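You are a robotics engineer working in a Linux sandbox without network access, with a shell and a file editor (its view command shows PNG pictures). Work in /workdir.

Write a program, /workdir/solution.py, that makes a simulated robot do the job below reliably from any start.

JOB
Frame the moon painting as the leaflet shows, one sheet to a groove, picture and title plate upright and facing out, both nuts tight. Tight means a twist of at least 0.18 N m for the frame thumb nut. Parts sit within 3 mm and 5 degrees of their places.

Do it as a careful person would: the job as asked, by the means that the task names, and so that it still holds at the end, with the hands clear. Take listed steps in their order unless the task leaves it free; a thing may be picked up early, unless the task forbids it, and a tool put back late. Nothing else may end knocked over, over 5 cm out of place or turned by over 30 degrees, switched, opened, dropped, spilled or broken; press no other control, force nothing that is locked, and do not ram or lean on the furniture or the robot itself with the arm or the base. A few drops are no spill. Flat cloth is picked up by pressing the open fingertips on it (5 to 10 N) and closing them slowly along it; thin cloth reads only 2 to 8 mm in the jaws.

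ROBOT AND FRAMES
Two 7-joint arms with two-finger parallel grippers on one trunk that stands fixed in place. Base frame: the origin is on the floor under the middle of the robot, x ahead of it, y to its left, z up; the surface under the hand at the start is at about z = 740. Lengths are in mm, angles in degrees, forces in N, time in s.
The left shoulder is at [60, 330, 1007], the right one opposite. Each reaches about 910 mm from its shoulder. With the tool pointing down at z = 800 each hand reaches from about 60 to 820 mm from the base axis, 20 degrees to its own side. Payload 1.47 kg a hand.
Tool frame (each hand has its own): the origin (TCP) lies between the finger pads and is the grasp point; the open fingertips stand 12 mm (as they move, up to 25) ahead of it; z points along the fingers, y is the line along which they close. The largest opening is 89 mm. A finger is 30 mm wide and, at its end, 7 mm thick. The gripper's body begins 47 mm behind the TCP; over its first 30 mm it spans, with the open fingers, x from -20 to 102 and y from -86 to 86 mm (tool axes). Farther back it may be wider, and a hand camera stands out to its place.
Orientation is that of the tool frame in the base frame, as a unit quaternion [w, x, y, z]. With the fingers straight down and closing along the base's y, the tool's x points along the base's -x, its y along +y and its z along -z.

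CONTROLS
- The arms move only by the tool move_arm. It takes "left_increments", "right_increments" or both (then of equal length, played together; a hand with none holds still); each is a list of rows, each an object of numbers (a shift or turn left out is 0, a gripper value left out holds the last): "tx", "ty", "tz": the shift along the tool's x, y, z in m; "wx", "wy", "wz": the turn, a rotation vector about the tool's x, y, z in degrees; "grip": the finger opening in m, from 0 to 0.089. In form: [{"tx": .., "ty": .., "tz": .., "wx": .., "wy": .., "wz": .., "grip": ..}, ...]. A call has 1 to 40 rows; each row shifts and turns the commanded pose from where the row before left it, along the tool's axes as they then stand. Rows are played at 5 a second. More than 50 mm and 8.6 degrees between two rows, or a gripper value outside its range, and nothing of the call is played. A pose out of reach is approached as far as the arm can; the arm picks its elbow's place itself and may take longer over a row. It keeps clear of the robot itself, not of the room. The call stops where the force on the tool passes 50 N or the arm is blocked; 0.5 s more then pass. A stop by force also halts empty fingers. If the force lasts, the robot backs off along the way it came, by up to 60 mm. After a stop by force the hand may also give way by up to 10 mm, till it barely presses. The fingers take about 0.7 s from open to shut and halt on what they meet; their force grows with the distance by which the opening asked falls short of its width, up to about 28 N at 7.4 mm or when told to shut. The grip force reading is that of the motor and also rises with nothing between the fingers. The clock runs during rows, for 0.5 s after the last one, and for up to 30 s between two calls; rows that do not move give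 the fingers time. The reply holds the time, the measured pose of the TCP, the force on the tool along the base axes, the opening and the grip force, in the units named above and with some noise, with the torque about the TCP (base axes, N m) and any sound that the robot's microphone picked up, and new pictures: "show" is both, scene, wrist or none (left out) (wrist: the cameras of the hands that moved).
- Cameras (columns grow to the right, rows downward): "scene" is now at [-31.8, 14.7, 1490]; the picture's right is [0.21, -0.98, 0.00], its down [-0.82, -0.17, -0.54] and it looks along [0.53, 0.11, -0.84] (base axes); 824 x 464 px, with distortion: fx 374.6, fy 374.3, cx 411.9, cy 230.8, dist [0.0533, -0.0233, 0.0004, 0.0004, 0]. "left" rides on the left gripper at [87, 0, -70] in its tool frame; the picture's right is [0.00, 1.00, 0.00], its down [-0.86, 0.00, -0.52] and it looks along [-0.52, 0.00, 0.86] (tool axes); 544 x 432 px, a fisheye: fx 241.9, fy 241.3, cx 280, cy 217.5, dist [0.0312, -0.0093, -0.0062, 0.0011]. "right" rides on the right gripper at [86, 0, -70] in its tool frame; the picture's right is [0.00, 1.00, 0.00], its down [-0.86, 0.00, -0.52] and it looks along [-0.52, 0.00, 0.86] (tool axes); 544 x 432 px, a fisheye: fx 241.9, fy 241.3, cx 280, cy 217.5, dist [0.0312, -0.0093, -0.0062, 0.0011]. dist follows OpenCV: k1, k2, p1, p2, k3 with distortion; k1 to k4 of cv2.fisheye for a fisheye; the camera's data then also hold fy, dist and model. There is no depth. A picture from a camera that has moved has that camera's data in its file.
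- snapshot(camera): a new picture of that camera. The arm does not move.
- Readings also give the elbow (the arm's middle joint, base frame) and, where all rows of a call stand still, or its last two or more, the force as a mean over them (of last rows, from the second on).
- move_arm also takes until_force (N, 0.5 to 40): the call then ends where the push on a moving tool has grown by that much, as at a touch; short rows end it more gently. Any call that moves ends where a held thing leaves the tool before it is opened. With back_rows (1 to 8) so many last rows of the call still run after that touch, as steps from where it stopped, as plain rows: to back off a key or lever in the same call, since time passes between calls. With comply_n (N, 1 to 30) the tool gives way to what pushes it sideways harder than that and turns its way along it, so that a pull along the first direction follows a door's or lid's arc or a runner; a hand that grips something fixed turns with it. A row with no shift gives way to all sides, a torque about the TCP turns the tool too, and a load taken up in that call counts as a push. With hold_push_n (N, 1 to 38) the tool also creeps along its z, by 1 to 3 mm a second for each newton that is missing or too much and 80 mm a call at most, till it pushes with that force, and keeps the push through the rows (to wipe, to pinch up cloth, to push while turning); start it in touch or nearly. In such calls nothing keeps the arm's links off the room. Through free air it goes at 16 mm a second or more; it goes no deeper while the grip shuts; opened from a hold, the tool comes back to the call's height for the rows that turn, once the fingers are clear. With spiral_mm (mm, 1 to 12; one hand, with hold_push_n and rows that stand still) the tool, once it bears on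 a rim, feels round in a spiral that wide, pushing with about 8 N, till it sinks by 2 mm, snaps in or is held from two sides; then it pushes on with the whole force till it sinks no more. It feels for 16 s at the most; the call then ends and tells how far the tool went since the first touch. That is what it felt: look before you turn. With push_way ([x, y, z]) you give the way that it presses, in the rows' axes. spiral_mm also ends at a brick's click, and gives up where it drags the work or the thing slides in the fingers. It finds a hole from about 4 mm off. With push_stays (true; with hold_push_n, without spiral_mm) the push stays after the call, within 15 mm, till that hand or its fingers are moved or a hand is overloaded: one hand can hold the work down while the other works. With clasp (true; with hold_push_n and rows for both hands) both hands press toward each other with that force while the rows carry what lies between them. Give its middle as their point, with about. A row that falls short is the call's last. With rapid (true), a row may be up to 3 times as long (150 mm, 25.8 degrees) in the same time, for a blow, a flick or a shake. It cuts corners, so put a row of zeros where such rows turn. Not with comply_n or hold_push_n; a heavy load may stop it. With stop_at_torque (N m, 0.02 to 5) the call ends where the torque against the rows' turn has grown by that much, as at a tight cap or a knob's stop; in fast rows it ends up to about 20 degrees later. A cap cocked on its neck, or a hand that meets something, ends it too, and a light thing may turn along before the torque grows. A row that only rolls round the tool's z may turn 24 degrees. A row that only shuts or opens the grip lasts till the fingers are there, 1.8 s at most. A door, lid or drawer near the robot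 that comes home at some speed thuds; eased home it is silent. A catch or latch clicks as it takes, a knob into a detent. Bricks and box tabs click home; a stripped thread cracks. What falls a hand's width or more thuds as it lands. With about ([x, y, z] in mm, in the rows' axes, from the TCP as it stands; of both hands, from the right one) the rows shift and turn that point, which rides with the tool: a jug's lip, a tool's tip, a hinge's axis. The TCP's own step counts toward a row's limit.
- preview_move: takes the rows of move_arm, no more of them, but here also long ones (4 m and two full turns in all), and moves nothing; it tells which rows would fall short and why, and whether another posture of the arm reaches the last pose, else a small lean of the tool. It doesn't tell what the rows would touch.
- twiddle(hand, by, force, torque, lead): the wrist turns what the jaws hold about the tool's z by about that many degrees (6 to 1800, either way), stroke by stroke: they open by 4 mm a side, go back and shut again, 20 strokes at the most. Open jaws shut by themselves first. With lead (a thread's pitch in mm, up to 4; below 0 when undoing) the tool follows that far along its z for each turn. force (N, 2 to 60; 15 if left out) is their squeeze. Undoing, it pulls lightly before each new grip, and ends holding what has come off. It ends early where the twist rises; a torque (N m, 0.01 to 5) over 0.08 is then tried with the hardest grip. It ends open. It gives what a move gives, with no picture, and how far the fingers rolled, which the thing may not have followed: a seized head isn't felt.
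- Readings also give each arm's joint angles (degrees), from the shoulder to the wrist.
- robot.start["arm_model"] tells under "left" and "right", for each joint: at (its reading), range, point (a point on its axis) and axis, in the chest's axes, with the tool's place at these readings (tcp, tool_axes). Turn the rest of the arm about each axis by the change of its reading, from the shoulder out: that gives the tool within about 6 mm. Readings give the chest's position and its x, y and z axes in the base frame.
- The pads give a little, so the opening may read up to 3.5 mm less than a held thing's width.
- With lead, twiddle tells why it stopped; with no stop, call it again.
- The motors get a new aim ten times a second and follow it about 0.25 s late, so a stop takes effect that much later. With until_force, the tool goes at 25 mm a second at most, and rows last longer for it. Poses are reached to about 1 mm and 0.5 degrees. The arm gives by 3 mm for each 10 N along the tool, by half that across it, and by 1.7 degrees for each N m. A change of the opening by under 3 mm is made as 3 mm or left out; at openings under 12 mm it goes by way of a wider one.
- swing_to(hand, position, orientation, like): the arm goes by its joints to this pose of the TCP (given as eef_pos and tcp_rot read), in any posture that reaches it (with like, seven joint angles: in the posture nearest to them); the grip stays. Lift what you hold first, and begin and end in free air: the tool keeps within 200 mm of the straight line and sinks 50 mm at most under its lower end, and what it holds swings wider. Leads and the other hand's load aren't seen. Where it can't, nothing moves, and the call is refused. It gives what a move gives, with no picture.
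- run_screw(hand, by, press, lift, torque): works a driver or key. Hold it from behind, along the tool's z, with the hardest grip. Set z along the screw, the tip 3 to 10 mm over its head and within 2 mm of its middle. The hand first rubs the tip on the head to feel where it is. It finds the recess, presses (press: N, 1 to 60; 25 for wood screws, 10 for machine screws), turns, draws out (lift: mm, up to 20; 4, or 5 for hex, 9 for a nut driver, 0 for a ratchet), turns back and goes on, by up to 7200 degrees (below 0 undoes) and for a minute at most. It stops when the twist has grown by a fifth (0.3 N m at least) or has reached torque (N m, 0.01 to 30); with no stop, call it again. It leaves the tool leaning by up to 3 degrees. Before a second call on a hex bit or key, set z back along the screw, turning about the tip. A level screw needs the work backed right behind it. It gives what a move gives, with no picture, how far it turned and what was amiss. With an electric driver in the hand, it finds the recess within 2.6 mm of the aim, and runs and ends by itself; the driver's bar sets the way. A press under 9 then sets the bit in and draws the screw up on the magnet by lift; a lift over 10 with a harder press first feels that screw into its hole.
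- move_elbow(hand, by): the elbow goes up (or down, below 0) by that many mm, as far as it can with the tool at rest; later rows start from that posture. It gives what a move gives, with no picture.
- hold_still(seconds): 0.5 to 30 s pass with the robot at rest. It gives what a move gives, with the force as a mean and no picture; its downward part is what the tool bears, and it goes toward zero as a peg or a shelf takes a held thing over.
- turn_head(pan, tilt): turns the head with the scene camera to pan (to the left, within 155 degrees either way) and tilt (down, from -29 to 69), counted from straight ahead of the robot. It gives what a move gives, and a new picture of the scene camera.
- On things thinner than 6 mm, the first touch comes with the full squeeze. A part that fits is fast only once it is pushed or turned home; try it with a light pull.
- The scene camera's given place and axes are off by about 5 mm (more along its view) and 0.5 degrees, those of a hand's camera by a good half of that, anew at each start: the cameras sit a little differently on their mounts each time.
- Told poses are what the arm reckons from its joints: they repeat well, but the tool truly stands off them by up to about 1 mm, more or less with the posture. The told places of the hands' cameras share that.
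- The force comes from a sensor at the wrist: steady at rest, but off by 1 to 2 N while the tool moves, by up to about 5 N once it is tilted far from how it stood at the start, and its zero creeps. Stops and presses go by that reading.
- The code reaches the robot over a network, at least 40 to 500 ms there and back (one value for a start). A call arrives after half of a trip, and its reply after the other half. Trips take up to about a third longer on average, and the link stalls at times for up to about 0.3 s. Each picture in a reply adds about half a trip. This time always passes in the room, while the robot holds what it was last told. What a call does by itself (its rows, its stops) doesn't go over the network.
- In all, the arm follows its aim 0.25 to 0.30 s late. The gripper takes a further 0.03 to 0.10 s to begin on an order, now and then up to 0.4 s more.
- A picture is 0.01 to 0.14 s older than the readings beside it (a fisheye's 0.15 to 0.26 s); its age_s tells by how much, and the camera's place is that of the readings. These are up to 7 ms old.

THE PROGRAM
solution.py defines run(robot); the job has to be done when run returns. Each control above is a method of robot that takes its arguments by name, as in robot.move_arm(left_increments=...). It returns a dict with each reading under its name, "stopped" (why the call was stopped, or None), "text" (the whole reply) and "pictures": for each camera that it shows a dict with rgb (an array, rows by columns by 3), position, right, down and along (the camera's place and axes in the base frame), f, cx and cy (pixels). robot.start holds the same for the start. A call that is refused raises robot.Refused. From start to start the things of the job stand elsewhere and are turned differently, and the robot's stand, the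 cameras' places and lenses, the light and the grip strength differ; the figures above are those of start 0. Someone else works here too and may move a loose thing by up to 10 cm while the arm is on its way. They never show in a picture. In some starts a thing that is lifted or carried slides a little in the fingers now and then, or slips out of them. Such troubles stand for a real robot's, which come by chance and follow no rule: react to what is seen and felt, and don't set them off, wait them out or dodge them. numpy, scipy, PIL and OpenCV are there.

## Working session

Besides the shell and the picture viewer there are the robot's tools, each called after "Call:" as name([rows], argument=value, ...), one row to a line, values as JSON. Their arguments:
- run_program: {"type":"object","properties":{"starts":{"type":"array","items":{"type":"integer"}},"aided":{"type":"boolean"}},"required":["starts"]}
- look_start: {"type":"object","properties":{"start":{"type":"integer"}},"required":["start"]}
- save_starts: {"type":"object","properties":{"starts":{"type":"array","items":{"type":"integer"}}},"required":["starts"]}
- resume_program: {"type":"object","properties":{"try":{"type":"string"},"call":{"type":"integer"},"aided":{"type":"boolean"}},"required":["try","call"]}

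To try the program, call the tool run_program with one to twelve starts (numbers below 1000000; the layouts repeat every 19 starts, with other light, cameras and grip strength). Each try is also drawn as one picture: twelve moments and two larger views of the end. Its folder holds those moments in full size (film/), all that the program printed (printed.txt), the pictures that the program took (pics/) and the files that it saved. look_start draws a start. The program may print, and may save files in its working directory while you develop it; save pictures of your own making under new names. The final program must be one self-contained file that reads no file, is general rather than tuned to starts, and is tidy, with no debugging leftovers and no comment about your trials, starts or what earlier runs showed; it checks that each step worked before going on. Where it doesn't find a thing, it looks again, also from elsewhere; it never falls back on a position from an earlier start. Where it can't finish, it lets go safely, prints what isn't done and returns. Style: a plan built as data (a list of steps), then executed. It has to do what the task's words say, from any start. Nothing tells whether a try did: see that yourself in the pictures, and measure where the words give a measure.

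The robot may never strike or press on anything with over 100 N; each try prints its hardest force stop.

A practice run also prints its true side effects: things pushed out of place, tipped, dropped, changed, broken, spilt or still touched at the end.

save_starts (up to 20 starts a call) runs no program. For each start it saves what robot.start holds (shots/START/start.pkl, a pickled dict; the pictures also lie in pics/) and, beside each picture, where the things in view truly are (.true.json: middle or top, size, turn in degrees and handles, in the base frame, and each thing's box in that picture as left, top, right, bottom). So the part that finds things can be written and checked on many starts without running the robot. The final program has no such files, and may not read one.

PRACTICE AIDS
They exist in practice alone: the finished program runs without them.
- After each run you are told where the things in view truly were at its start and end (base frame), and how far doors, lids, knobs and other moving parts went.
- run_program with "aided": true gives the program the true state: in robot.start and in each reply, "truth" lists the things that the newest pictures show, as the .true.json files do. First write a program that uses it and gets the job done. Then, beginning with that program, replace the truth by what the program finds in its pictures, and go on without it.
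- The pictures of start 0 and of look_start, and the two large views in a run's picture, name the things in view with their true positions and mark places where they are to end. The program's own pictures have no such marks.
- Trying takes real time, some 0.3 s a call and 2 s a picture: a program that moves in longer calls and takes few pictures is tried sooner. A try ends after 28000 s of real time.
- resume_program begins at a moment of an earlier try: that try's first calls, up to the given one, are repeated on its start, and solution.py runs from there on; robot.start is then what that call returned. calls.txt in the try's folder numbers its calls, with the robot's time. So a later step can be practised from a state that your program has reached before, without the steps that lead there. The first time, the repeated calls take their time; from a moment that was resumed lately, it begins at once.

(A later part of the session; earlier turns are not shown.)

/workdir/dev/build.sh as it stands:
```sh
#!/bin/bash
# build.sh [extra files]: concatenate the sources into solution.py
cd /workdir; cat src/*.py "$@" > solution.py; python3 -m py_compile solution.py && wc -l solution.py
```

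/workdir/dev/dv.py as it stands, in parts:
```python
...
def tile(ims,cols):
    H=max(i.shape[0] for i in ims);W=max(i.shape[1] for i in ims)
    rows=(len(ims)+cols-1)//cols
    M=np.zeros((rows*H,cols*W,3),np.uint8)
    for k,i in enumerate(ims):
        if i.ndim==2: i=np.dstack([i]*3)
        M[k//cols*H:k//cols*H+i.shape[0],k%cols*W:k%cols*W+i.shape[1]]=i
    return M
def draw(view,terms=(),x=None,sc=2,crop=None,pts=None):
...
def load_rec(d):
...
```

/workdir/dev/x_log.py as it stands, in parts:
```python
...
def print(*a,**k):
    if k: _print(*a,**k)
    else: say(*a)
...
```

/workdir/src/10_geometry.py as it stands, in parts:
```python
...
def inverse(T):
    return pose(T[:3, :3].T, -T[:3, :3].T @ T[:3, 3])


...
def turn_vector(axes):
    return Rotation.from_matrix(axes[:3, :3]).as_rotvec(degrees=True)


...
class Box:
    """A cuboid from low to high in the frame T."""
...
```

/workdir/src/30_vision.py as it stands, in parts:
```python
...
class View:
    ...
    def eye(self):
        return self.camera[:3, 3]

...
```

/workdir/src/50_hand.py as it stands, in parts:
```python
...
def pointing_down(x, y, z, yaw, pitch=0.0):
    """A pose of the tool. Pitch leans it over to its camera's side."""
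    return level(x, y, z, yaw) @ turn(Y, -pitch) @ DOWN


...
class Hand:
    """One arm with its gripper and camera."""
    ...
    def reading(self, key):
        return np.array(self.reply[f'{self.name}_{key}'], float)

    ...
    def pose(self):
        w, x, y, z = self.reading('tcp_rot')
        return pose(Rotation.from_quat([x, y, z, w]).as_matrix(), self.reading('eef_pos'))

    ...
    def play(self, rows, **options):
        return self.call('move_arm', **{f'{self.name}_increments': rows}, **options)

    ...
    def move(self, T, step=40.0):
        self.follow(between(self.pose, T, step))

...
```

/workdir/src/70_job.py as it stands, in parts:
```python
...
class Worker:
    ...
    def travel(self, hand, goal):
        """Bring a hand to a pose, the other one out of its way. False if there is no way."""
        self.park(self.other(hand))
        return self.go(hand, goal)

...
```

```bash
cd /workdir && grep -v "in_stand\|^\[[0-9]\]\|^\[[12][0-9]\]" runs/024_start3/log.txt | cut -c1-175 | head -90
```

```text
[31]   t106 l move_arm 2 [] p [579.7 298.5 927. ] F [ 0.5 -0.2  0.3] T [0.03, 0.07, 0.0] op 60.0 elb 1221  
[32] sight SIDE v [12] sup 0.88 n 122 d [-1.5 -0.4 -0.1] [0.  0.  0.4] err [-0.4 -0.5 -0.9] tilt 0.1/0
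[39]   t116 l move_arm 12 ['until_force'] p [578.3 298.2 856.9] F [ 0.5 -0.2  0.5] T [0.03, 0.07, 0.0] op 60.0 elb 1203  
[40] sight SIDE v [13] sup 0.89 n 122 d [-0.3  0.3  0.2] [-0.   0.  -0.8] err [-0.7 -0.2 -0.7] tilt 0.1/0
[41]   t119 l move_arm 2 [] p [578.3 298.1 857.1] F [0.4 0.  0.6] T [-0.02, 0.04, 0.0] op 36.0 elb 1203  
[44] sight_foot FOOT v [14] sup 1.00 n 95 d [-0.3 -0.3 -0.1] [-0. -0. -0.] err [ 0.9 -0.5 -1. ] tilt 0.0/0
[44] sight_held SIDE v [14] sup 0.87 n 103 d [-0.4 -0.2  0.3] [-0.1  0.3  0. ] err [ 0.8 -1.4 -0.8] tilt 0.4/0
[45]   t129 l move_arm 40 ['until_force'] p [481.1 285.7 999.7] F [ 0.3 -0.4  0.5] T [0.09, 0.06, 0.01] op 36.0 elb 1180 stopped in row 9 (left hand): the force on the tool ch
[46]   t140 l move_arm 3 ['hold_push_n', 'spiral_mm', 'push_way'] p [479.5 284.4 919.6] F [ 0.9  0.  -0.1] T [0.0, 0.12, 0.0] op 36.0 elb 1160  
[47]   t144 l move_arm 17 ['until_force'] p [479.8 284.5 877.8] F [ 0.7  0.2 -0.9] T [0.03, 0.11, -0.01] op 36.0 elb 1152 stopped in row 16 (left hand): the force on the tool 
[48]   t154 l move_arm 3 ['hold_push_n', 'spiral_mm', 'push_way'] p [488.1 281.7 873. ] F [-1.4  1.   7.3] T [0.03, 0.14, -0.09] op 36.0 elb 1153  
[49]   t156 l move_arm 1 ['until_force'] p [488.1 281.7 873. ] F [0.1 0.4 0.2] T [-0.01, 0.09, -0.01] op 36.0 elb 1153 stopped in row 1 (left hand): the force on the tool chan
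[50]   t157 l move_arm 2 [] p [487.4 281.6 873. ] F [ 0.7 -0.2  0. ] T [0.03, 0.1, 0.0] op 49.6 elb 1154  
[52] TAKE side left pitch 0 w 36 cost 0.0 at [   1.1 -178.8   56.2] tilt 0 to [ 37.4 -81.5  71.9] cpu 14
[54]   t170 l move_arm 2 [] p [442.5  24.9 928.8] F [ 0.5 -0.2 -0.1] T [0.01, 0.07, 0.0] op 59.7 elb 1270  
[55] sight SIDE v [16] sup 0.94 n 122 d [-0.6  1.5 -0.2] [-0.   0.  -1.7] err [ 0.8  1.1 -0.9] tilt 0.1/0
[62]   t180 l move_arm 12 ['until_force'] p [442.   26.4 858.2] F [ 0.  -0.3  0.3] T [0.03, 0.0, 0.0] op 59.7 elb 1255  
[63] sight SIDE v [17] sup 0.96 n 122 d [0.4 0.3 0.2] [-0.   0.  -0.4] err [ 1.2  1.4 -0.7] tilt 0.1/0
[64]   t182 l move_arm 2 [] p [442.4  26.2 858.6] F [ 0.3 -0.4  0.5] T [-0.02, 0.0, 0.01] op 36.0 elb 1254  
[67] sight_foot FOOT v [18] sup 0.20 n 99 d [ 0.7 -0.6 -0.1] [ 0.  0. -0.] err [-10.4   2.   -1. ] tilt 0.0/0
[67] sight_held SIDE v [18] sup 0.91 n 104 d [0.3 0.4 0.3] [-0.   0.8  0. ] err [ 0.9  1.3 -1.5] tilt 1.0/0
[74] sight_foot FOOT v [19] sup 0.26 n 101 d [-1.1 -0.4 -0.1] [ 0.  -0.  -0.8] err [-12.2   2.2  -1. ] tilt 0.0/0
[74] sight_held SIDE v [19] sup 0.89 n 106 d [-0.   0.1 -0. ] [0.  0.2 0. ] err [ 0.9  1.8 -1.1] tilt 0.2/1
[75]   t197 l move_arm 40 ['until_force'] p [ 479.   120.6 1011.8] F [-0.2  0.   0.7] T [0.0, 0.03, 0.0] op 36.0 elb 1283 stopped in row 5 (left hand): the force on the tool c
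[76]   t214 l move_arm 3 ['hold_push_n', 'spiral_mm', 'push_way'] p [ 479.5  118.3 1011.1] F [2.1 1.3 5.7] T [0.07, -0.26, 0.02] op 36.0 elb 1285  
[77]   t215 l move_arm 40 ['until_force'] p [ 479.2  118.2 1011.3] F [ 1.  -0.2  0.4] T [0.0, 0.04, 0.01] op 36.0 elb 1285 stopped in row 3 (left hand): the force on the tool 
[78]   t233 l move_arm 3 ['hold_push_n', 'spiral_mm', 'push_way'] p [ 479.2  114.8 1010.4] F [0.5 0.5 6.6] T [0.07, -0.18, 0.02] op 36.0 elb 1287  
[79]   t234 l move_arm 40 ['until_force'] p [ 478.2  114.3 1010.4] F [0.4 0.3 1.6] T [0.03, -0.03, 0.02] op 36.0 elb 1287 stopped in row 3 (left hand): the force on the tool c
[80]   t251 l move_arm 3 ['hold_push_n', 'spiral_mm', 'push_way'] p [ 478.5  111.8 1010.2] F [1.2 0.8 4.1] T [0.12, -0.2, 0.01] op 36.0 elb 1289  
[82] sight_foot FOOT v [20] sup 0.26 n 93 d [-0.4 -0.7 -0.2] [ 0.  -0.  -0.8] err [-12.5   1.8  -1.1] tilt 0.0/0
[82] sight_held SIDE v [20] sup 0.85 n 103 d [ 0.3 -0.2  1.1] [-0.1  0.9  0. ] err [ 0.3  1.1 -1.7] tilt 1.2/1
[89] sight_foot FOOT v [21] sup 0.29 n 107 d [-0.9 -0.9 -0.1] [ 0.  -0.  -0.8] err [-13.    1.6  -1. ] tilt 0.0/0
[89] sight_held SIDE v [21] sup 0.89 n 103 d [ 0.  -0.1  0.3] [-0.1  0.   0. ] err [ 0.8  1.1 -1.7] tilt 0.3/1
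[90]   t262 l move_arm 40 ['until_force'] p [ 479.   120.2 1010.3] F [-0.2  0.   0. ] T [0.01, -0.03, 0.02] op 36.0 elb 1289 stopped in row 5 (left hand): the force on the too
[91]   t279 l move_arm 3 ['hold_push_n', 'spiral_mm', 'push_way'] p [ 479.5  116.6 1009.5] F [0.  0.6 6.8] T [0.15, -0.03, 0.03] op 36.0 elb 1291  
[92]   t280 l move_arm 40 ['until_force'] p [ 479.   116.4 1009.5] F [ 0.5 -0.1  0.6] T [0.06, -0.03, 0.02] op 36.0 elb 1291 stopped in row 3 (left hand): the force on the too
[93]   t298 l move_arm 3 ['hold_push_n', 'spiral_mm', 'push_way'] p [ 479.3  112.6 1009.2] F [0.4 1.1 4.1] T [0.18, -0.15, 0.03] op 36.0 elb 1294  
[94]   t299 l move_arm 40 ['until_force'] p [ 478.6  112.  1009.1] F [ 0.2 -0.1  0.5] T [0.07, -0.05, 0.01] op 36.0 elb 1294 stopped in row 3 (left hand): the force on the too
[95]   t316 l move_arm 3 ['hold_push_n', 'spiral_mm', 'push_way'] p [ 478.9  109.3 1008.8] F [0.4 0.5 4.1] T [0.11, -0.2, 0.02] op 36.0 elb 1299  
[97] sight_foot FOOT v [22] sup 0.24 n 90 d [-0.  -1.1 -0.2] [ 0.   0.  -0.7] err [-12.1   1.4  -1.1] tilt 0.0/0
[97] sight_held SIDE v [22] sup 0.95 n 102 d [-0.  -0.1  1.2] [-0.1  0.2  0. ] err [ 0.5  1.5 -1.6] tilt 0.4/0
[104] sight_foot FOOT v [23] sup 0.21 n 102 d [-0.4 -0.6 -0.1] [ 0.  -0.  -0.5] err [-12.5   1.9  -1. ] tilt 0.0/0
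[104] sight_held SIDE v [23] sup 0.94 n 102 d [ 0.  -0.2  0.3] [-0.  -0.1 -0. ] err [ 0.4  1.6 -0.4] tilt 0.2/1
[105]   t327 l move_arm 40 ['until_force'] p [ 478.8  121.3 1008.9] F [0.  0.3 0.2] T [-0.05, -0.03, 0.02] op 36.0 elb 1298 stopped in row 6 (left hand): the force on the tool
[106]   t344 l move_arm 3 ['hold_push_n', 'spiral_mm', 'push_way'] p [474.  122.5 930.4] F [0.8 0.7 2.4] T [-0.03, -0.1, 0.03] op 36.0 elb 1294  
[107]   t345 l move_arm 21 ['until_force'] p [473.1 122.1 930.5] F [ 0.2 -0.2  1. ] T [0.0, -0.04, 0.02] op 36.0 elb 1294 stopped in row 2 (left hand): the force on the tool c
[108]   t362 l move_arm 3 ['hold_push_n', 'spiral_mm', 'push_way'] p [471.9 120.5 930.7] F [-3.   0.7  6.6] T [-0.01, 0.07, -0.03] op 36.0 elb 1296  
[109]   t363 l move_arm 21 ['until_force'] p [471.6 120.6 930.7] F [-1.3  0.4  1.2] T [-0.01, 0.09, -0.01] op 36.0 elb 1296 stopped in row 2 (left hand): the force on the tool
[110]   t374 l move_arm 3 ['hold_push_n', 'spiral_mm', 'push_way'] p [472.3 125.3 877.9] F [-0.3  0.4  1.1] T [0.02, 0.06, 0.02] op 36.0 elb 1286 stopped in row 3 (left hand):
[112] sight_foot FOOT v [24] sup 0.20 n 97 d [-0.5  0.1 -0. ] [-0.  -0.  -0.1] err [13.4 20.7 -0.9] tilt 0.0/0
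[112] sight_held SIDE v [24] sup 0.87 n 119 d [-0.3 -0.8  0.1] [0.1 1.6 0. ] err [ 1.   0.9 -1.7] tilt 1.6/1
[115] sight_foot FOOT v [25] sup 0.20 n 106 d [-0.1 -0.2 -0. ] [ 0.  -0.   0.4] err [13.8 20.4 -0.9] tilt 0.0/0
[115] sight_held SIDE v [25] sup 0.86 n 118 d [-0.   0.1 -0.1] [ 0.1  0.1 -0. ] err [ 0.3  1.  -1. ] tilt 0.4/1
[116]   t384 l move_arm 40 ['until_force'] p [ 479.2  117.9 1008.7] F [ 0.1 -0.6  0.6] T [0.01, 0.01, 0.01] op 36.0 elb 1300 stopped in row 6 (left hand): the force on the too
[117]   t402 l move_arm 3 ['hold_push_n', 'spiral_mm', 'push_way'] p [ 477.1  119.5 1007.2] F [-0.8 -2.3  5.4] T [-0.14, 0.0, -0.01] op 36.0 elb 1301  
[118]   t403 l move_arm 40 ['until_force'] p [ 477.1  121.2 1007.1] F [ 0.  -0.1  0.9] T [0.04, -0.04, 0.01] op 36.0 elb 1301 stopped in row 3 (left hand): the force on the to
[119]   t420 l move_arm 3 ['hold_push_n', 'spiral_mm', 'push_way'] p [ 476.   122.9 1006.5] F [-0.9 -1.6  5.7] T [-0.2, -0.03, -0.02] op 36.0 elb 1301  
[120]   t421 l move_arm 40 ['until_force'] p [ 476.   124.  1006.4] F [-0.1 -0.4  0. ] T [0.03, -0.06, 0.01] op 36.0 elb 1301 stopped in row 2 (left hand): the force on the to
[121]   t438 l move_arm 3 ['hold_push_n', 'spiral_mm', 'push_way'] p [ 477.1  123.9 1006. ] F [-1.1  3.1  6.1] T [0.29, -0.04, 0.04] op 36.0 elb 1301  
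[123] sight_foot FOOT v [26] sup 0.20 n 122 d [ 0.4 -0.1 -0. ] [0.  0.  0.1] 
[123] sight_held SIDE v [26] sup 0.31 n 122 d [-0.1 -0.4  0.9] [ 0.   0.5 -0. ] err [ 0.6  4.8 -2.2] tilt 0.6/8
[123] sight_held SIDE v [26] sup 0.20 n 122 d [-0.3 -1.9 -0.1] [ 0.   0.6 -0. ] err [ 0.4  3.6 -8.1] tilt 0.6/8
[123] sight_held SIDE v [26] sup 0.84 n 102 d [ 0.1 -0.9  1.7] [-0.   2.4  0. ] err [ 0.7  0.9 -1.3] tilt 8.5/8
[130] sight_foot FOOT v [27] sup 0.17 n 123 d [ 0.3  0.1 -0. ] [-0.   0.   0.1] 
[130] sight_held SIDE v [27] sup 0.84 n 114 d [-0.1 -0.2  0.1] [-0.   0.4  0. ] err [ 0.3  0.7 -0.6] tilt 0.4/0
[131]   t456 l move_arm 40 ['until_force'] p [479.5 117.9 898. ] F [-0.1 -0.2  0.5] T [-0.02, -0.01, 0.0] op 36.0 elb 1280  
[132]   t459 l move_arm 10 ['until_force'] p [480.4 116.9 876. ] F [-0.4 -0.6  0.9] T [0.0, -0.02, 0.01] op 36.0 elb 1275 stopped in row 9 (left hand): the force on the tool c
[133]   t476 l move_arm 3 ['hold_push_n', 'spiral_mm', 'push_way'] p [478.7 118.3 876. ] F [ 0.2 -2.2  5.7] T [-0.17, -0.01, 0.02] op 36.0 elb 1279  
[134]   t478 l move_arm 4 ['until_force'] p [478.2 119.8 875.9] F [ 0.  -0.2  1. ] T [-0.05, 0.02, 0.02] op 36.0 elb 1279 stopped in row 3 (left hand): the force on the tool c
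[135]   t495 l move_arm 3 ['hold_push_n', 'spiral_mm', 'push_way'] p [476.2 123.9 875.5] F [-1.2 -2.4  7.2] T [-0.18, 0.03, -0.02] op 36.0 elb 1282  
[136]   t496 l move_arm 3 ['until_force'] p [476.1 125.  875.6] F [-0.1 -0.5  2.1] T [0.03, -0.02, 0.01] op 36.0 elb 1282 stopped in row 2 (left hand): the force on the tool c
[137]   t514 l move_arm 3 ['hold_push_n', 'spiral_mm', 'push_way'] p [476.3 121.7 875.5] F [ 1.6 -0.9  5.8] T [0.1, -0.22, -0.04] op 36.0 elb 1283  
[139] sight_foot FOOT v [28] sup 0.14 n 116 d [-0.1 -0.3 -0.1] [ 0.  -0.   0.3] 
[139] sight_held SIDE v [28] sup 0.89 n 115 d [-0.1 -0.1  0.7] [ 0.1  0.4 -0. ] err [ 0.3  1.3 -0.3] tilt 0.6/0
[146] sight_foot FOOT v [29] sup 0.21 n 122 d [ 0.7 -0.1 -0.1] [0.  0.  0.1] 
[146] sight_held SIDE v [29] sup 0.87 n 116 d [-0.   0.2 -0. ] [0.  0.3 0. ] err [ 0.7  1.6 -0.2] tilt 0.4/1
[147]   t534 l move_arm 40 ['until_force'] p [478.  115.1 903.1] F [0.1 0.1 0. ] T [0.04, 0.04, 0.02] op 36.0 elb 1285 stopped in row 40 (left hand): the force on the tool cha
[148]   t554 l move_arm 3 ['hold_push_n', 'spiral_mm', 'push_way'] p [480.6 118.  875.2] F [-2.3 -0.4  7.7] T [0.07, 0.17, 0.05] op 36.0 elb 1280  
[149]   t555 l move_arm 4 ['until_force'] p [480.  118.6 875. ] F [-0.1 -0.5  1.4] T [-0.07, -0.05, 0.0] op 36.0 elb 1280 stopped in row 3 (left hand): the force on the tool c
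[150]   t573 l move_arm 3 ['hold_push_n', 'spiral_mm', 'push_way'] p [480.8 116.4 875.2] F [2.5 0.  4.9] T [0.11, -0.07, -0.03] op 36.0 elb 1281  
[151]   t574 l move_arm 4 ['until_force'] p [480.2 116.1 875. ] F [0.5 0.  0.7] T [0.0, 0.01, 0.01] op 36.0 elb 1281 stopped in row 3 (left hand): the force on the tool change
[152]   t591 l move_arm 3 ['hold_push_n', 'spiral_mm', 'push_way'] p [479.8 112.8 874.9] F [2.3 0.4 5.6] T [0.12, -0.08, 0.02] op 36.0 elb 1281  
[153] SAY Stopped: the side does not go in. Not done: right side, backing board, painting, mount, pane, top rail, left nut, left nut tight, right nut, right nut tight, title p
[154] END real 1295 cpu 15 pics 30
```

```bash
cd /workdir && grep -v "^\[[0-9]\]\|^\[[12][0-9]\]" runs/024_start9/log.txt | cut -c1-175 | head -120
```

```text
[31]   t100 l move_arm 2 [] p [396.9 353.1 928.4] F [-0.2  0.  -0.1] T [0.0, -0.04, 0.0] op 60.1 elb 1297  
[32] sight SIDE v [12] sup 0.93 n 122 d [-0.1 -0.7  0.2] [-0.  -0.   0.4] err [ 0.1 -0.6 -0.1] tilt 0.1/0
[39]   t109 l move_arm 12 ['until_force'] p [395.8 352.4 858.8] F [-0.1  0.  -0.1] T [0.0, -0.02, 0.0] op 60.1 elb 1303  
[40] sight SIDE v [13] sup 0.90 n 122 d [-0.   0.   0.7] [-0. -0.  0.] err [ 0.  -0.6  0.6] tilt 0.1/0
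[41]   t111 l move_arm 2 [] p [395.8 352.4 859. ] F [-0.1 -0.1 -0.1] T [0.0, -0.03, 0.0] op 35.9 elb 1303  
[44] sight_foot FOOT v [14] sup 1.00 n 178 d [ 0.3  0.6 -0.6] [-0.   0.  -0.1] err [ 0.6 -0.3 -0.8] tilt 0.0/0
[44] sight_held SIDE v [14] sup 0.85 n 118 d [ 0.2 -0.5 -0.1] [0.1 0.  0. ] err [-0.4  0.1  0. ] tilt 0.3/0
[45]   t122 l move_arm 40 ['until_force'] p [ 531.9  217.3 1001.5] F [-0.1 -0.1  0.1] T [0.01, 0.0, 0.01] op 35.9 elb 1298 stopped in row 9 (left hand): the force on the tool 
[46]   t133 l move_arm 3 ['hold_push_n', 'spiral_mm', 'push_way'] p [531.7 219.  921.7] F [ 0.2 -0.1 -1. ] T [0.01, 0.02, 0.0] op 35.9 elb 1294  
[47]   t137 l move_arm 17 ['until_force'] p [532.3 218.6 879.9] F [-0.1  0.5  0.3] T [0.05, 0.05, 0.01] op 35.9 elb 1289 stopped in row 16 (left hand): the force on the tool c
[48]   t143 l move_arm 3 ['hold_push_n', 'spiral_mm', 'push_way'] p [532.2 219.4 874.8] F [ 0.2 -0.6  0.9] T [0.02, -0.06, -0.01] op 35.9 elb 1288 stopped in row 3 (left hand)
[49]   t144 l move_arm 2 ['until_force'] p [532.2 219.3 874.7] F [ 0.  -0.2  0.1] T [0.03, -0.04, 0.0] op 35.9 elb 1288 stopped in row 2 (left hand): the force on the tool cha
[50]   t146 l move_arm 2 [] p [532.2 219.3 874.7] F [-0.2 -0.1  0. ] T [0.02, -0.02, 0.0] op 49.6 elb 1288  
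[52] TAKE side right pitch -15 w 36 cost 0.0 at [ 130.1 -117.4   56.1] tilt 0 to [ 37.9 -81.   71.4] cpu 14
[53]   t150 r move_arm 2 [] p [ 277.7 -568.9 1098. ] F [-0.3  0.2  0.2] T [-0.03, -0.04, 0.01] op 60.1 elb 1241  
[56]   t163 r move_arm 2 [] p [612.5  14.3 929.4] F [0.1 0.1 0.1] T [0.0, 0.01, 0.0] op 60.1 elb 1216  
[57] sight SIDE v [16] sup 0.92 n 122 d [-0.7 -0.3  0.1] [ 0.  -0.   0.4] err [ 0.6 -2.1 -0.1] tilt 0.1/0
[62]   t171 r move_arm 12 ['until_force'] p [611.2  14.8 857.7] F [ 0.  -0.1  0.4] T [0.03, 0.0, 0.02] op 60.1 elb 1203  
[63] sight SIDE v [17] sup 0.93 n 122 d [-0.4  0.1  0.5] [ 0. -0.  0.] err [ 0.3 -2.   0.4] tilt 0.1/0
[64]   t173 r move_arm 2 [] p [611.   14.6 858.1] F [-0.1  0.5  0. ] T [0.01, 0.03, -0.01] op 35.9 elb 1203  
[67] sight_foot FOOT v [18] sup 0.98 n 154 d [ 2.  -0.3 -0.2] [-0.   0.   1.3] err [-0.3 -1.6 -0.5] tilt 0.0/0
[67] sight_held SIDE v [18] sup 0.77 n 106 d [-1.4 -1.5 -0.1] [0.1 0.  0. ] err [ 0.8 -2.4  0.6] tilt 0.2/1
[74] sight_foot FOOT v [19] sup 0.98 n 153 d [0.1 0.  0.1] [-0.  -0.   0.1] err [-0.2 -1.6 -0.1] tilt 0.0/0
[74] sight_held SIDE v [19] sup 0.87 n 106 d [-0.2  0.2  0.2] [ 0.1 -0.1  0. ] err [ 0.6 -1.4  0.3] tilt 0.3/1
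[75]   t190 r move_arm 40 ['until_force'] p [ 529.4   50.1 1000.3] F [-0.4  0.7  0.3] T [0.04, -0.01, 0.0] op 35.9 elb 1266 stopped in row 9 (right hand): the force on the too
[76]   t202 r move_arm 3 ['hold_push_n', 'spiral_mm', 'push_way'] p [528.1  51.5 920.3] F [-0.8  0.9 -0.8] T [-0.04, -0.05, 0.0] op 35.9 elb 1255  
[77]   t206 r move_arm 17 ['until_force'] p [528.3  51.8 877.9] F [ 0.1  0.4 -0.9] T [-0.06, -0.01, 0.0] op 35.9 elb 1244 stopped in row 17 (right hand): the force on the tool
[78]   t219 r move_arm 3 ['hold_push_n', 'spiral_mm', 'push_way'] p [521.8  45.7 874.9] F [5.1 5.6 6.1] T [-0.1, -0.15, -0.17] op 35.9 elb 1253  
[79]   t220 r move_arm 2 ['until_force'] p [522.5  45.6 874.5] F [0.9 1.  0.3] T [-0.09, 0.01, -0.04] op 35.9 elb 1252 stopped in row 2 (right hand): the force on the tool cha
[80]   t222 r move_arm 2 [] p [522.5  45.6 874.4] F [-0.3  0.4  0.4] T [-0.07, -0.05, -0.02] op 49.6 elb 1252  
[82] TAKE backing board left pitch 0 w 2 cost 0.0 at [ 57.1 291.1  56.2] tilt 3 to [50.   1.  74.6] cpu 14
[83]   t226 l move_arm 2 [] p [ 279.9  569.6 1096.3] F [ 0.  -0.2 -0.2] T [0.04, 0.01, 0.0] op 27.5 elb 1276  
[86]   t237 l move_arm 2 [] p [553.4 423.9 925.1] F [ 0.3 -0.5  0. ] T [0.07, 0.04, 0.0] op 27.5 elb 1292  
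[87] in_stand SHEET v [21] sup 0.63 n 100 d [-0.6  0.1 -0. ] [-0.  -0.7 -0.2] err [ 1.  -0.4 -0.1] tilt 4.0/5
[94]   t245 l move_arm 8 ['until_force'] p [563.5 423.5 872.6] F [ 0.2 -0.3 -0.1] T [0.05, 0.02, 0.0] op 27.5 elb 1277  
[95] in_stand SHEET v [22] sup 0.67 n 78 d [-0.4  0.1 -0. ] [-0.  -0.2  0.1] err [ 0.7 -0.3 -0.1] tilt 4.2/5
[96]   t248 l move_arm 2 [] p [563.5 423.7 872.6] F [ 0.  -0.6  0.1] T [-0.01, 0.07, 0.02] op 2.3 elb 1277  
[100]   t262 r move_arm 2 [] p [ 379.6  139.8 1017. ] F [-0.1  0.4  0.1] T [-0.05, 0.0, -0.02] op 88.4 elb 1281  
[101] sight_foot FOOT v [23] sup 0.27 n 171 d [ 1.2 -1.1 -0.3] [-0.   0.   0.1] err [-2.   2.4 -0.5] tilt 0.0/0
[102] anchored FOOT v [24] sup 0.33 n 157 d [ 1.5 -1.3  1.1] [ 0.   0.  -0.6] err [-1.7  2.1  0.8] tilt 0.0/0
[102] sight_held SHEET v [23, 24] sup 0.82 n 170 d [-0.  -0.7  1.2] [0.4 0.  0. ] err [ 0.1 -1.6  0.7] tilt 0.4/1
[103]   t266 l move_arm 34 ['until_force'] p [540.4 135.4 996.6] F [ 0.2 -0.8  0.3] T [0.07, 0.03, 0.0] op 2.3 elb 1290 stopped in row 6 (left hand): the force on the tool cha
[105] sight_foot FOOT v [25] sup 0.27 n 171 d [ 1.8 -1.1 -0.2] [ 0.   0.  -0.1] err [-1.4  2.3 -0.4] tilt 0.0/0
[106] anchored FOOT v [26] sup 0.31 n 158 d [ 1.1 -0.7  0.7] [ 0.  0. -0.] err [-2.1  2.7  0.5] tilt 0.0/0
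[106] sight_held SHEET v [25, 26] sup 0.78 n 169 d [0.  0.4 0.1] [ 0.2  0.1 -0. ] err [ 0.3 -2.1  0.6] tilt 0.2/0
[107]   t270 l move_arm 34 ['until_force'] p [540.6 135.2 997. ] F [ 0.3 -0.5  0.4] T [0.11, 0.04, -0.01] op 2.3 elb 1290 stopped in row 6 (left hand): the force on the tool c
[109] sight_foot FOOT v [27] sup 0.23 n 170 d [ 0.6 -1.4 -0.2] [-0.   0.  -0.4] err [-2.6  2.1 -0.5] tilt 0.0/0
[110] anchored FOOT v [28] sup 0.35 n 157 d [ 1.2 -0.7  0.7] [ 0.   0.  -0.5] err [-2.   2.7  0.5] tilt 0.0/0
[110] sight_held SHEET v [27, 28] sup 0.81 n 170 d [-0.  -0.2 -0.3] [ 0.1  0.  -0. ] err [ 0.4 -1.5  0.8] tilt 0.3/0
[111]   t274 l move_arm 33 ['until_force'] p [540.  136.5 999.4] F [ 0.3 -1.  -0.5] T [-0.03, 0.05, 0.0] op 2.3 elb 1290 stopped in row 4 (left hand): the force on the tool ch
[113] sight_foot FOOT v [29] sup 0.29 n 171 d [ 1.1 -0.9 -0.2] [-0.   0.   0.1] err [-2.1  2.5 -0.5] tilt 0.0/0
[114] anchored FOOT v [30] sup 0.35 n 156 d [ 1.3 -0.9  0.9] [ 0.   0.  -0.4] err [-1.9  2.5  0.7] tilt 0.0/0
[114] sight_held SHEET v [29, 30] sup 0.80 n 163 d [ 0.1 -0.   0.3] [-0.1  0.  -0. ] err [ 0.4 -1.6  1.1] tilt 0.3/0
[115]   t278 l move_arm 34 ['until_force'] p [540.3 135.3 996.4] F [ 0.4 -0.6  0.6] T [0.09, 0.02, -0.01] op 2.3 elb 1290 stopped in row 6 (left hand): the force on the tool c
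[117] sight_foot FOOT v [31] sup 0.23 n 171 d [ 0.5 -1.2 -0.2] [-0.   0.  -0.4] err [-2.7  2.2 -0.5] tilt 0.0/0
[118] anchored FOOT v [32] sup 0.53 n 158 d [ 1.7 -2.8  1.6] [ 0.   0.  -2.8] err [-1.5  0.6  1.4] tilt 0.0/0
[118] sight_held SHEET v [31, 32] sup 0.68 n 161 d [ 0.1  3.8 -1.3] [0.2 0.1 0.1] err [-0.1  2.4 -1.3] tilt 0.3/0
[118] sight_held SHEET v [31, 32] sup 0.67 n 161 d [0.2 3.8 2. ] [1.1 0.  0.1] err [ 0.   2.3 -3. ] tilt 1.1/0
[118] sight_held SHEET v [31, 32] sup 0.36 n 171 d [-0.1  0.9  0.2] [ 0.3  0.  -0. ] err [-0.4 -5.6  0.7] tilt 5.7/0
[118] sight_held SHEET v [31, 32] sup 0.43 n 157 d [ 0.  -0.9  0.1] [-0.8  0.1  0. ] err [-0.1  2.7  0.3] tilt 5.2/0
[118] sight_held SHEET v [31, 32] sup 0.50 n 168 d [-0.   0.8 -1.3] [0.1 0.1 0. ] err [-0.4 -5.5 -1.2] tilt 0.1/0
[118] sight_held SHEET v [31, 32] sup 0.74 n 162 d [-0.1 -0.4 -1.3] [0.  0.1 0. ] err [-0.2  3.2 -1.3] tilt 0.1/0
[125] sight_foot FOOT v [33] sup 0.29 n 171 d [ 1.7 -1.6 -0.1] [-0.  0. -0.] err [-1.5  1.8 -0.4] tilt 0.0/0
[126] anchored FOOT v [34] sup 0.31 n 156 d [ 1.2 -1.   0.8] [ 0.   0.  -0.2] err [-2.   2.5  0.6] tilt 0.0/0
[126] sight_held SHEET v [33, 34] sup 0.84 n 162 d [ 0.  -3.9  1.1] [ 0. -0. -0.] err [ 0.3 -1.5  0.1] tilt 0.1/0
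[133] sight_foot FOOT v [35] sup 0.19 n 171 d [-0.1 -0.9 -0.3] [-0.  -0.  -0.5] err [-3.3  2.5 -0.5] tilt 0.0/0
[134] anchored FOOT v [36] sup 0.51 n 157 d [ 1.7 -2.5  1.6] [ 0.   0.  -2.5] err [-1.5  0.9  1.3] tilt 0.0/0
[134] sight_held SHEET v [35, 36] sup 0.69 n 161 d [ 0.2  2.5 -1.2] [0.1 0.  0. ] err [-0.2  1.6 -1.1] tilt 0.5/1
[134] sight_held SHEET v [35, 36] sup 0.68 n 160 d [0.2 2.6 2.4] [ 0.4 -0.   0. ] err [-0.1  1.7 -2.6] tilt 0.7/1
[134] sight_held SHEET v [35, 36] sup 0.36 n 166 d [ 0.   1.7 -0. ] [ 0.7 -0.  -0. ] err [-0.5 -4.2  0.3] tilt 5.2/1
[134] sight_held SHEET v [35, 36] sup 0.45 n 157 d [ 0.  -1.6 -0. ] [-1.3  0.   0. ] err [-0.2  2.6  0.2] tilt 4.9/1
[134] sight_held SHEET v [35, 36] sup 0.45 n 163 d [ 0.   0.5 -1.2] [ 0.1  0.  -0. ] err [-0.5 -5.3 -1.1] tilt 0.5/1
[134] sight_held SHEET v [35, 36] sup 0.68 n 161 d [-0.  -1.2 -1.1] [-0.  0.  0.] err [-0.3  3.  -1.1] tilt 0.4/1
[134] sight_held SHEET v [35, 36] sup 0.28 n 171 d [-0.   0.3 -0.1] [ 0.1 -0.  -0. ] err [ -0.6 -10.7  -4.9] tilt 11.8/1
[134] sight_held SHEET v [35, 36] sup 0.37 n 155 d [-0.  -1.4 -0.2] [-0.7  0.  -0. ] err [-0.1  7.8 -5.2] tilt 11.4/1
[141] sight_foot FOOT v [37] sup 0.26 n 171 d [ 1.6 -1.2 -0.2] [-0.   0.   0.1] err [-1.6  2.2 -0.4] tilt 0.0/0
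[142] anchored FOOT v [38] sup 0.49 n 157 d [ 1.5 -2.5  1.5] [ 0.   0.  -2.4] err [-1.7  0.9  1.2] tilt 0.0/0
[142] sight_held SHEET v [37, 38] sup 0.85 n 162 d [-0.1 -2.8  1.3] [ 0.1  0.  -0.1] err [-0.1 -1.3  0.3] tilt 0.3/0
[149]   t308 l move_arm 33 ['until_force'] p [541.  134.8 996.6] F [ 0.4 -0.7  0.2] T [0.1, 0.07, 0.0] op 2.3 elb 1290 stopped in row 5 (left hand): the force on the tool chan
[151] sight_foot FOOT v [39] sup 0.23 n 170 d [-0.3 -1.5 -0.3] [-0.  -0.  -0.9] err [-3.5  1.9 -0.6] tilt 0.0/0
[152] anchored FOOT v [40] sup 0.35 n 158 d [ 1.5 -1.7  1.2] [ 0.   0.  -1.1] err [-1.7  1.7  1. ] tilt 0.0/0
[152] sight_held SHEET v [39, 40] sup 0.86 n 162 d [-0.1  0.1  0.3] [ 0.2  0.  -0. ] err [ 0.1 -1.6  0.3] tilt 0.3/0
[153]   t312 l move_arm 33 ['until_force'] p [539.6 135.6 996.6] F [ 0.3 -0.5  0.2] T [0.06, 0.04, -0.01] op 2.3 elb 1290 stopped in row 5 (left hand): the force on the tool c
[154] SAY Stopped: the backing board does not go in. Not done: backing board, painting, mount, pane, top rail, left nut, left nut tight, right nut, right nut tight, title plat
[156] END real 456 cpu 16 pics 41
```

```bash
cd /workdir && sed -n '31,50p;64,80p' runs/024_start9/all.txt | cut -c1-150; cat > /tmp/a.py <<'EOF'
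exec(open('/workdir/dev/dv.py').read())
R=load_rec('024_start9');V=R['V']
cv2.imwrite('/tmp/a.png',tile([draw(V[i],sc=1.5) for i in (14,19,24,15)],2))
EOF
python3 /tmp/a.py
```

```text
31 l grip take 2 [396.9, 353.1, 928.4] [-0.15, 0.31, -147.59] [-3.0, -23.0, -0.0, 146.0, -0.0, 57.0, 29.0]
32 l look look 1 [396.9, 353.1, 928.4] [-0.15, 0.31, -147.59] [-3.0, -23.0, -0.0, 146.0, -0.0, 57.0, 29.0]
33 l follow move 2 [395.4, 352.6, 903.6] [-0.0, 0.31, -147.12] [-4.0, -21.0, -0.0, 149.0, -0.0, 52.0, 29.0]
34 l settle take 1 [395.4, 352.6, 904.0] [0.15, 0.15, -147.12] [-4.0, -21.0, -0.0, 149.0, -0.0, 52.0, 29.0]
35 l follow move 1 [396.5, 352.7, 904.1] [0.15, 0.15, -147.12] [-4.0, -21.0, -0.0, 149.0, -0.0, 52.0, 29.0]
36 l settle take 1 [396.4, 352.7, 904.1] [0.15, 0.15, -147.12] [-4.0, -21.0, -0.0, 149.0, -0.0, 52.0, 29.0]
37 l follow move 1 [396.6, 352.2, 902.7] [-0.0, -0.46, -146.64] [-3.0, -21.0, -0.0, 149.0, 0.0, 52.0, 29.0]
38 l settle take 1 [396.6, 352.1, 902.8] [-0.0, -0.46, -146.64] [-4.0, -21.0, -0.0, 149.0, 0.0, 52.0, 29.0]
39 l follow touch 12 [395.8, 352.4, 858.8] [-0.15, 0.31, -147.12] [-4.0, -16.0, -0.0, 153.0, -0.0, 43.0, 29.0]
40 l look look 1 [395.8, 352.4, 859.0] [-0.15, 0.31, -147.12] [-4.0, -16.0, -0.0, 153.0, -0.0, 43.0, 29.0]
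41 l grip take 2 [395.8, 352.4, 859.0] [-0.15, 0.31, -147.12] [-4.0, -16.0, -0.0, 153.0, -0.0, 43.0, 29.0]
42 l follow move 4 [395.9, 352.3, 888.9] [-0.15, 0.31, -147.12] [-4.0, -20.0, -0.0, 150.0, -0.0, 49.0, 29.0]
43 l follow travel 26 [532.0, 215.6, 1020.1] [-0.13, -0.38, 87.57] [15.0, 1.0, -2.0, 107.0, -0.0, 72.0, -79.0]
44 l look look 1 [531.7, 215.8, 1019.6] [0.0, -0.25, 87.57] [15.0, 1.0, -2.0, 107.0, -0.0, 72.0, -79.0]
45 l follow lower 40 [531.9, 217.3, 1001.5] [0.13, -0.25, 87.0] [15.0, 2.0, -2.0, 109.0, -0.0, 69.0, -79.0]
46 l lower attempt 3 [531.7, 219.0, 921.7] [-0.89, -0.0, 87.24] [15.0, 5.0, -2.0, 119.0, 1.0, 55.0, -80.0]
47 l follow lower 17 [532.3, 218.6, 879.9] [-0.89, -0.0, 87.24] [14.0, 8.0, -1.0, 122.0, 1.0, 49.0, -80.0]
48 l lower attempt 3 [532.2, 219.4, 874.8] [-0.89, 0.51, 88.54] [14.0, 9.0, -1.0, 122.0, 1.0, 48.0, -79.0]
49 l follow lower 2 [532.2, 219.3, 874.7] [-0.89, 0.38, 88.54] [14.0, 9.0, -1.0, 122.0, 1.0, 48.0, -79.0]
50 l grip let_go 2 [532.2, 219.3, 874.7] [-0.89, 0.38, 88.54] [14.0, 9.0, -1.0, 122.0, 1.0, 48.0, -79.0]
64 r grip take 2 [611.0, 14.6, 858.1] [-18.56, 6.74, 139.68] [31.0, 39.0, 7.0, 82.0, -23.0, 58.0, 88.0]
65 r follow move 4 [611.2, 14.5, 887.8] [-18.56, 6.74, 139.68] [31.0, 37.0, 7.0, 80.0, -22.0, 61.0, 87.0]
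66 r follow travel 31 [524.2, 47.4, 1018.0] [12.08, 11.7, -92.28] [7.0, 19.0, 34.0, 91.0, 1.0, 63.0, -50.0]
67 r look look 1 [524.2, 47.5, 1018.3] [12.08, 11.7, -92.28] [7.0, 19.0, 34.0, 91.0, 1.0, 63.0, -49.0]
68 r follow move 1 [530.4, 49.9, 1018.1] [11.9, 11.64, -90.58] [7.0, 21.0, 34.0, 89.0, 0.0, 64.0, -51.0]
69 r settle line_up 1 [530.2, 49.7, 1017.9] [11.9, 11.77, -90.57] [7.0, 21.0, 34.0, 89.0, 0.0, 64.0, -51.0]
70 r follow move 1 [529.9, 49.8, 1017.6] [12.03, 11.01, -91.01] [7.0, 20.0, 34.0, 89.0, -0.0, 64.0, -50.0]
71 r settle line_up 1 [530.1, 49.8, 1017.8] [12.03, 10.88, -91.01] [7.0, 20.0, 34.0, 89.0, -0.0, 64.0, -50.0]
72 r follow move 1 [530.6, 49.9, 1018.9] [11.9, 11.64, -90.58] [7.0, 21.0, 34.0, 89.0, 0.0, 64.0, -51.0]
73 r settle line_up 1 [530.4, 49.8, 1018.6] [11.9, 11.77, -90.57] [7.0, 21.0, 34.0, 89.0, 0.0, 64.0, -51.0]
74 r look look 1 [530.4, 49.9, 1018.6] [11.9, 11.77, -90.57] [7.0, 21.0, 34.0, 89.0, 0.0, 64.0, -51.0]
75 r follow lower 40 [529.4, 50.1, 1000.3] [12.43, 11.53, -90.97] [7.0, 20.0, 34.0, 92.0, 0.0, 60.0, -51.0]
76 r lower attempt 3 [528.1, 51.5, 920.3] [11.51, 10.23, -90.82] [9.0, 25.0, 32.0, 100.0, -3.0, 50.0, -50.0]
77 r follow lower 17 [528.3, 51.8, 877.9] [11.39, 10.11, -90.83] [10.0, 28.0, 31.0, 102.0, -5.0, 44.0, -50.0]
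78 r lower attempt 3 [521.8, 45.7, 874.9] [13.43, 9.42, -94.5] [9.0, 25.0, 30.0, 107.0, -4.0, 40.0, -46.0]
79 r follow lower 2 [522.5, 45.6, 874.5] [12.91, 9.56, -94.52] [9.0, 26.0, 30.0, 107.0, -4.0, 40.0, -46.0]
80 r grip let_go 2 [522.5, 45.6, 874.4] [12.91, 9.56, -94.52] [9.0, 26.0, 30.0, 107.0, -4.0, 40.0, -46.0]
```

View /tmp/a.png

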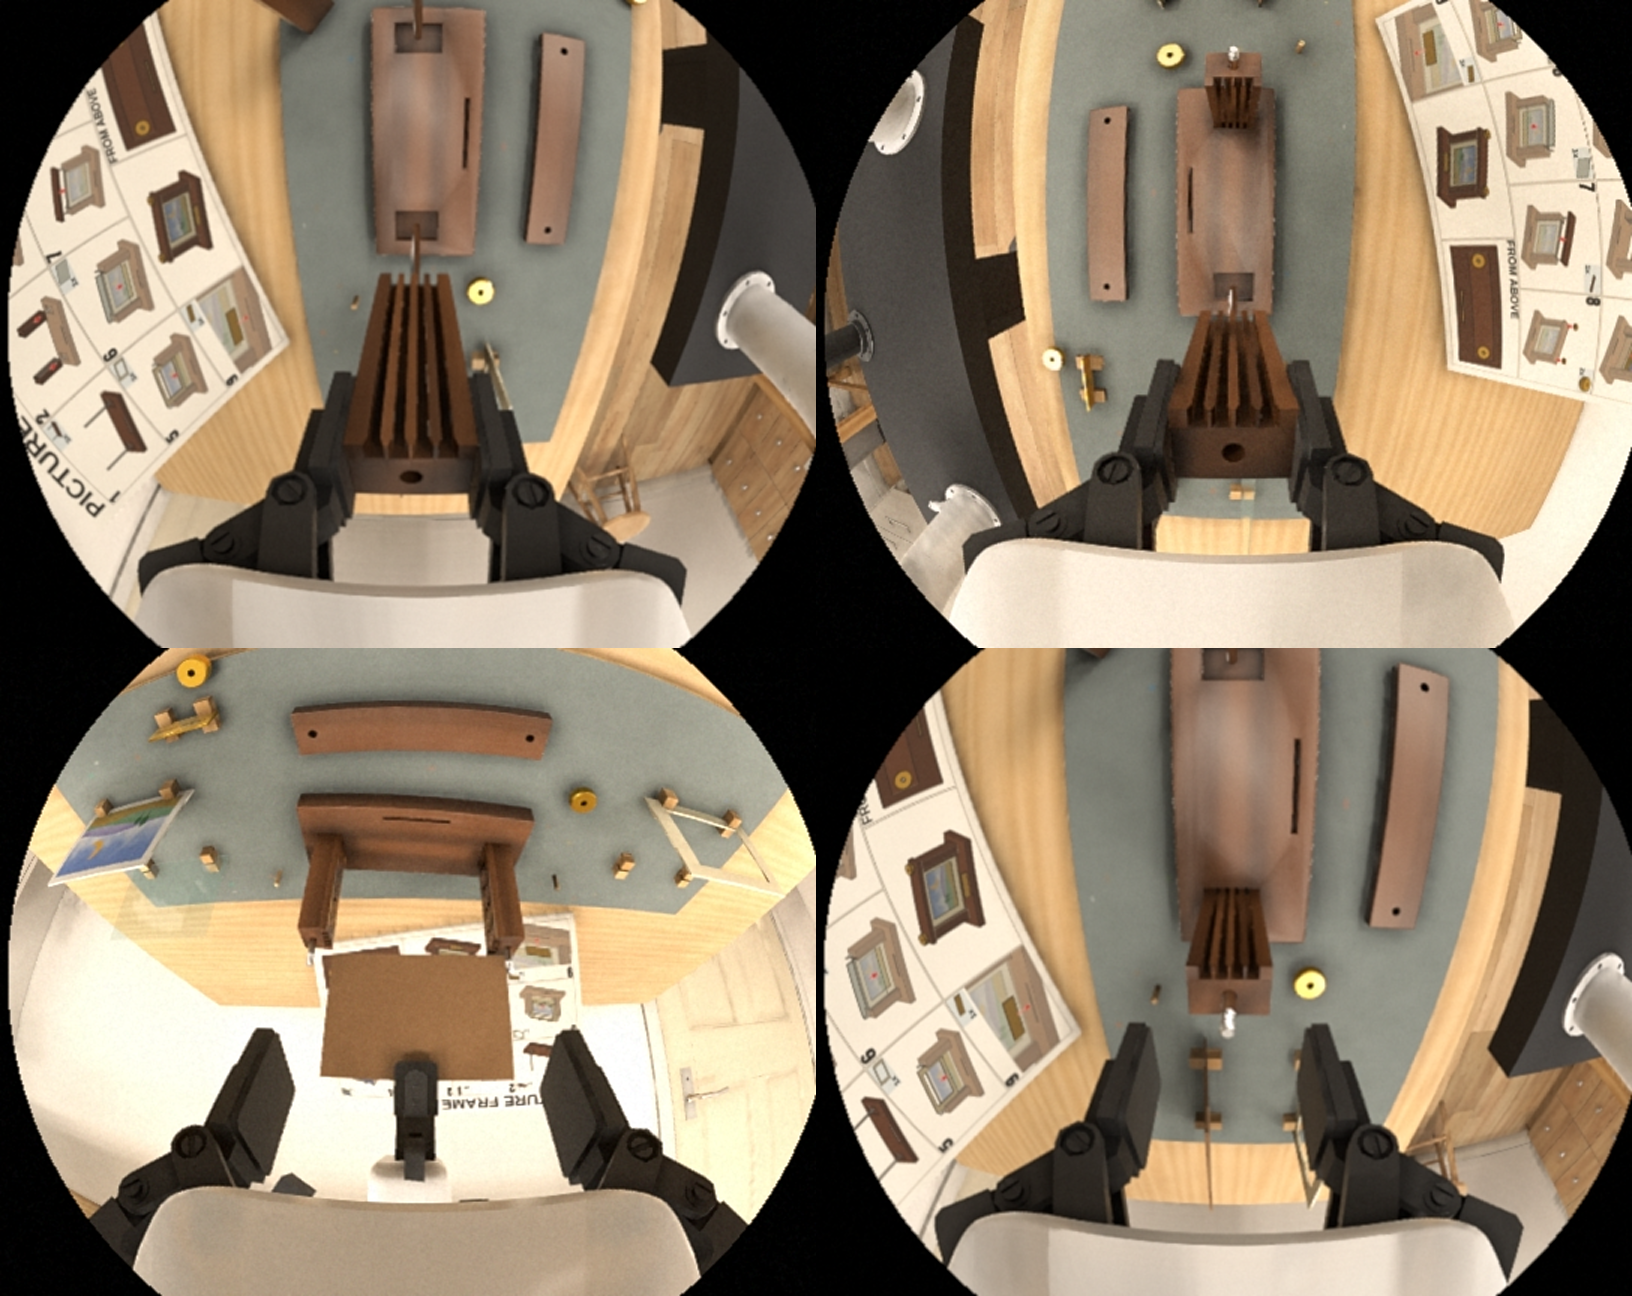

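```bash
cd /workdir && cat > dev/x_steps.py <<'EOF'


np.set_printoptions(precision=1,suppress=True,linewidth=200)
def run(robot):
    L=open('log.txt','w')
    h=Hand(robot,'left')
    T=pointing_down(500,220,1020,87)
    h.travel(T,[Box((-2000,-2000,0),(2000,2000,900))])
    def rep(tag):
        print(tag,(h.pose-T)[:3,3],turn_vector(h.pose@inverse(T)).round(2).tolist(),h.reading('joint angles'),file=L)
    def step(d,n=1,tag='',rest=0):
        v=h.pose[:3,:3].T@np.array(d,float)/1000/n
        h.play([dict(tx=v[0],ty=v[1],tz=v[2])]*n+[{}]*rest);rep('%s %s'%(tag,d))
    rep('arrive');h.play([{}]);rep('null');print(h.reply['text'],file=L)
    for ax in (0,1):
        for sg in (1,-1):
            for i in range(8): step(tuple((np.eye(3)[ax]*0.3*sg).tolist()))
    for i in range(2):
        step((0,5,0));step((0,-5,0))
    for i in range(2):
        step((0,5,0),5);step((0,-5,0),5)
    for i in range(2):
        step((0,5,0),20);step((0,-5,0),20)
    for i in range(4): step((0,0,-10),4)
    for i in range(4): step((0,0,10),4)
    for i in range(4): h.play([{}]*5);rep('null')
    for i in range(6): h.move(T);rep('aim')
EOF
dev/build.sh dev/x_steps.py
```

```text
1571 solution.py
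```

Call:
run_program(starts=[9], aided=true)

```text
start 9: the program ran to its end; ended at 82 s after 65 calls; force stops 0; side effects: none; picture: runs/025_start9/film.png
truly, at the start (base frame, mm): frame foot middle [520.0, 135.0, 829.0], turned -93.0 degrees; grooved frame side middle [396.0, 353.0, 808.0], turned 33.0 degrees; grooved frame side middle [614.0, 14.0, 808.0], turned -39.0 degrees; backing board middle [560.0, 424.0, 808.0], turned -93.0 degrees; moon painting middle [434.0, -151.0, 808.0], turned -93.0 degrees; window mount middle [460.0, 428.0, 808.0], turned -93.0 degrees; acrylic pane middle [540.0, -156.0, 808.0], turned -93.0 degrees; frame top rail middle [405.0, 140.0, 759.0], turned -93.0 degrees; title plate middle [367.0, -48.0, 767.0], turned -93.0 degrees; frame thumb nut middle [471.0, 289.0, 759.0], turned 88.0 degrees; frame thumb nut middle [325.0, -22.0, 759.0], turned 128.0 degrees; picture frame board middle [490.0, 137.0, 757.0], turned -93.0 degrees
truly, at the end (base frame, mm): frame foot middle [520.0, 135.0, 829.0], turned -93.0 degrees; grooved frame side middle [396.0, 353.0, 808.0], turned 33.0 degrees; grooved frame side middle [614.0, 14.0, 808.0], turned -39.0 degrees; backing board middle [560.0, 424.0, 808.0], turned -93.0 degrees; moon painting middle [434.0, -151.0, 808.0], turned -93.0 degrees; window mount middle [460.0, 428.0, 808.0], turned -93.0 degrees; acrylic pane middle [540.0, -156.0, 808.0], turned -93.0 degrees; frame top rail middle [405.0, 140.0, 759.0], turned -93.0 degrees; title plate middle [367.0, -48.0, 767.0], turned -93.0 degrees; frame thumb nut middle [471.0, 289.0, 759.0], turned 88.0 degrees; frame thumb nut middle [325.0, -22.0, 759.0], turned 128.0 degrees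; picture frame board middle [490.0, 137.0, 757.0], turned -93.0 degrees; picture frame leaflet middle [832.0, 175.0, 873.0], turned -76.0 degrees
```

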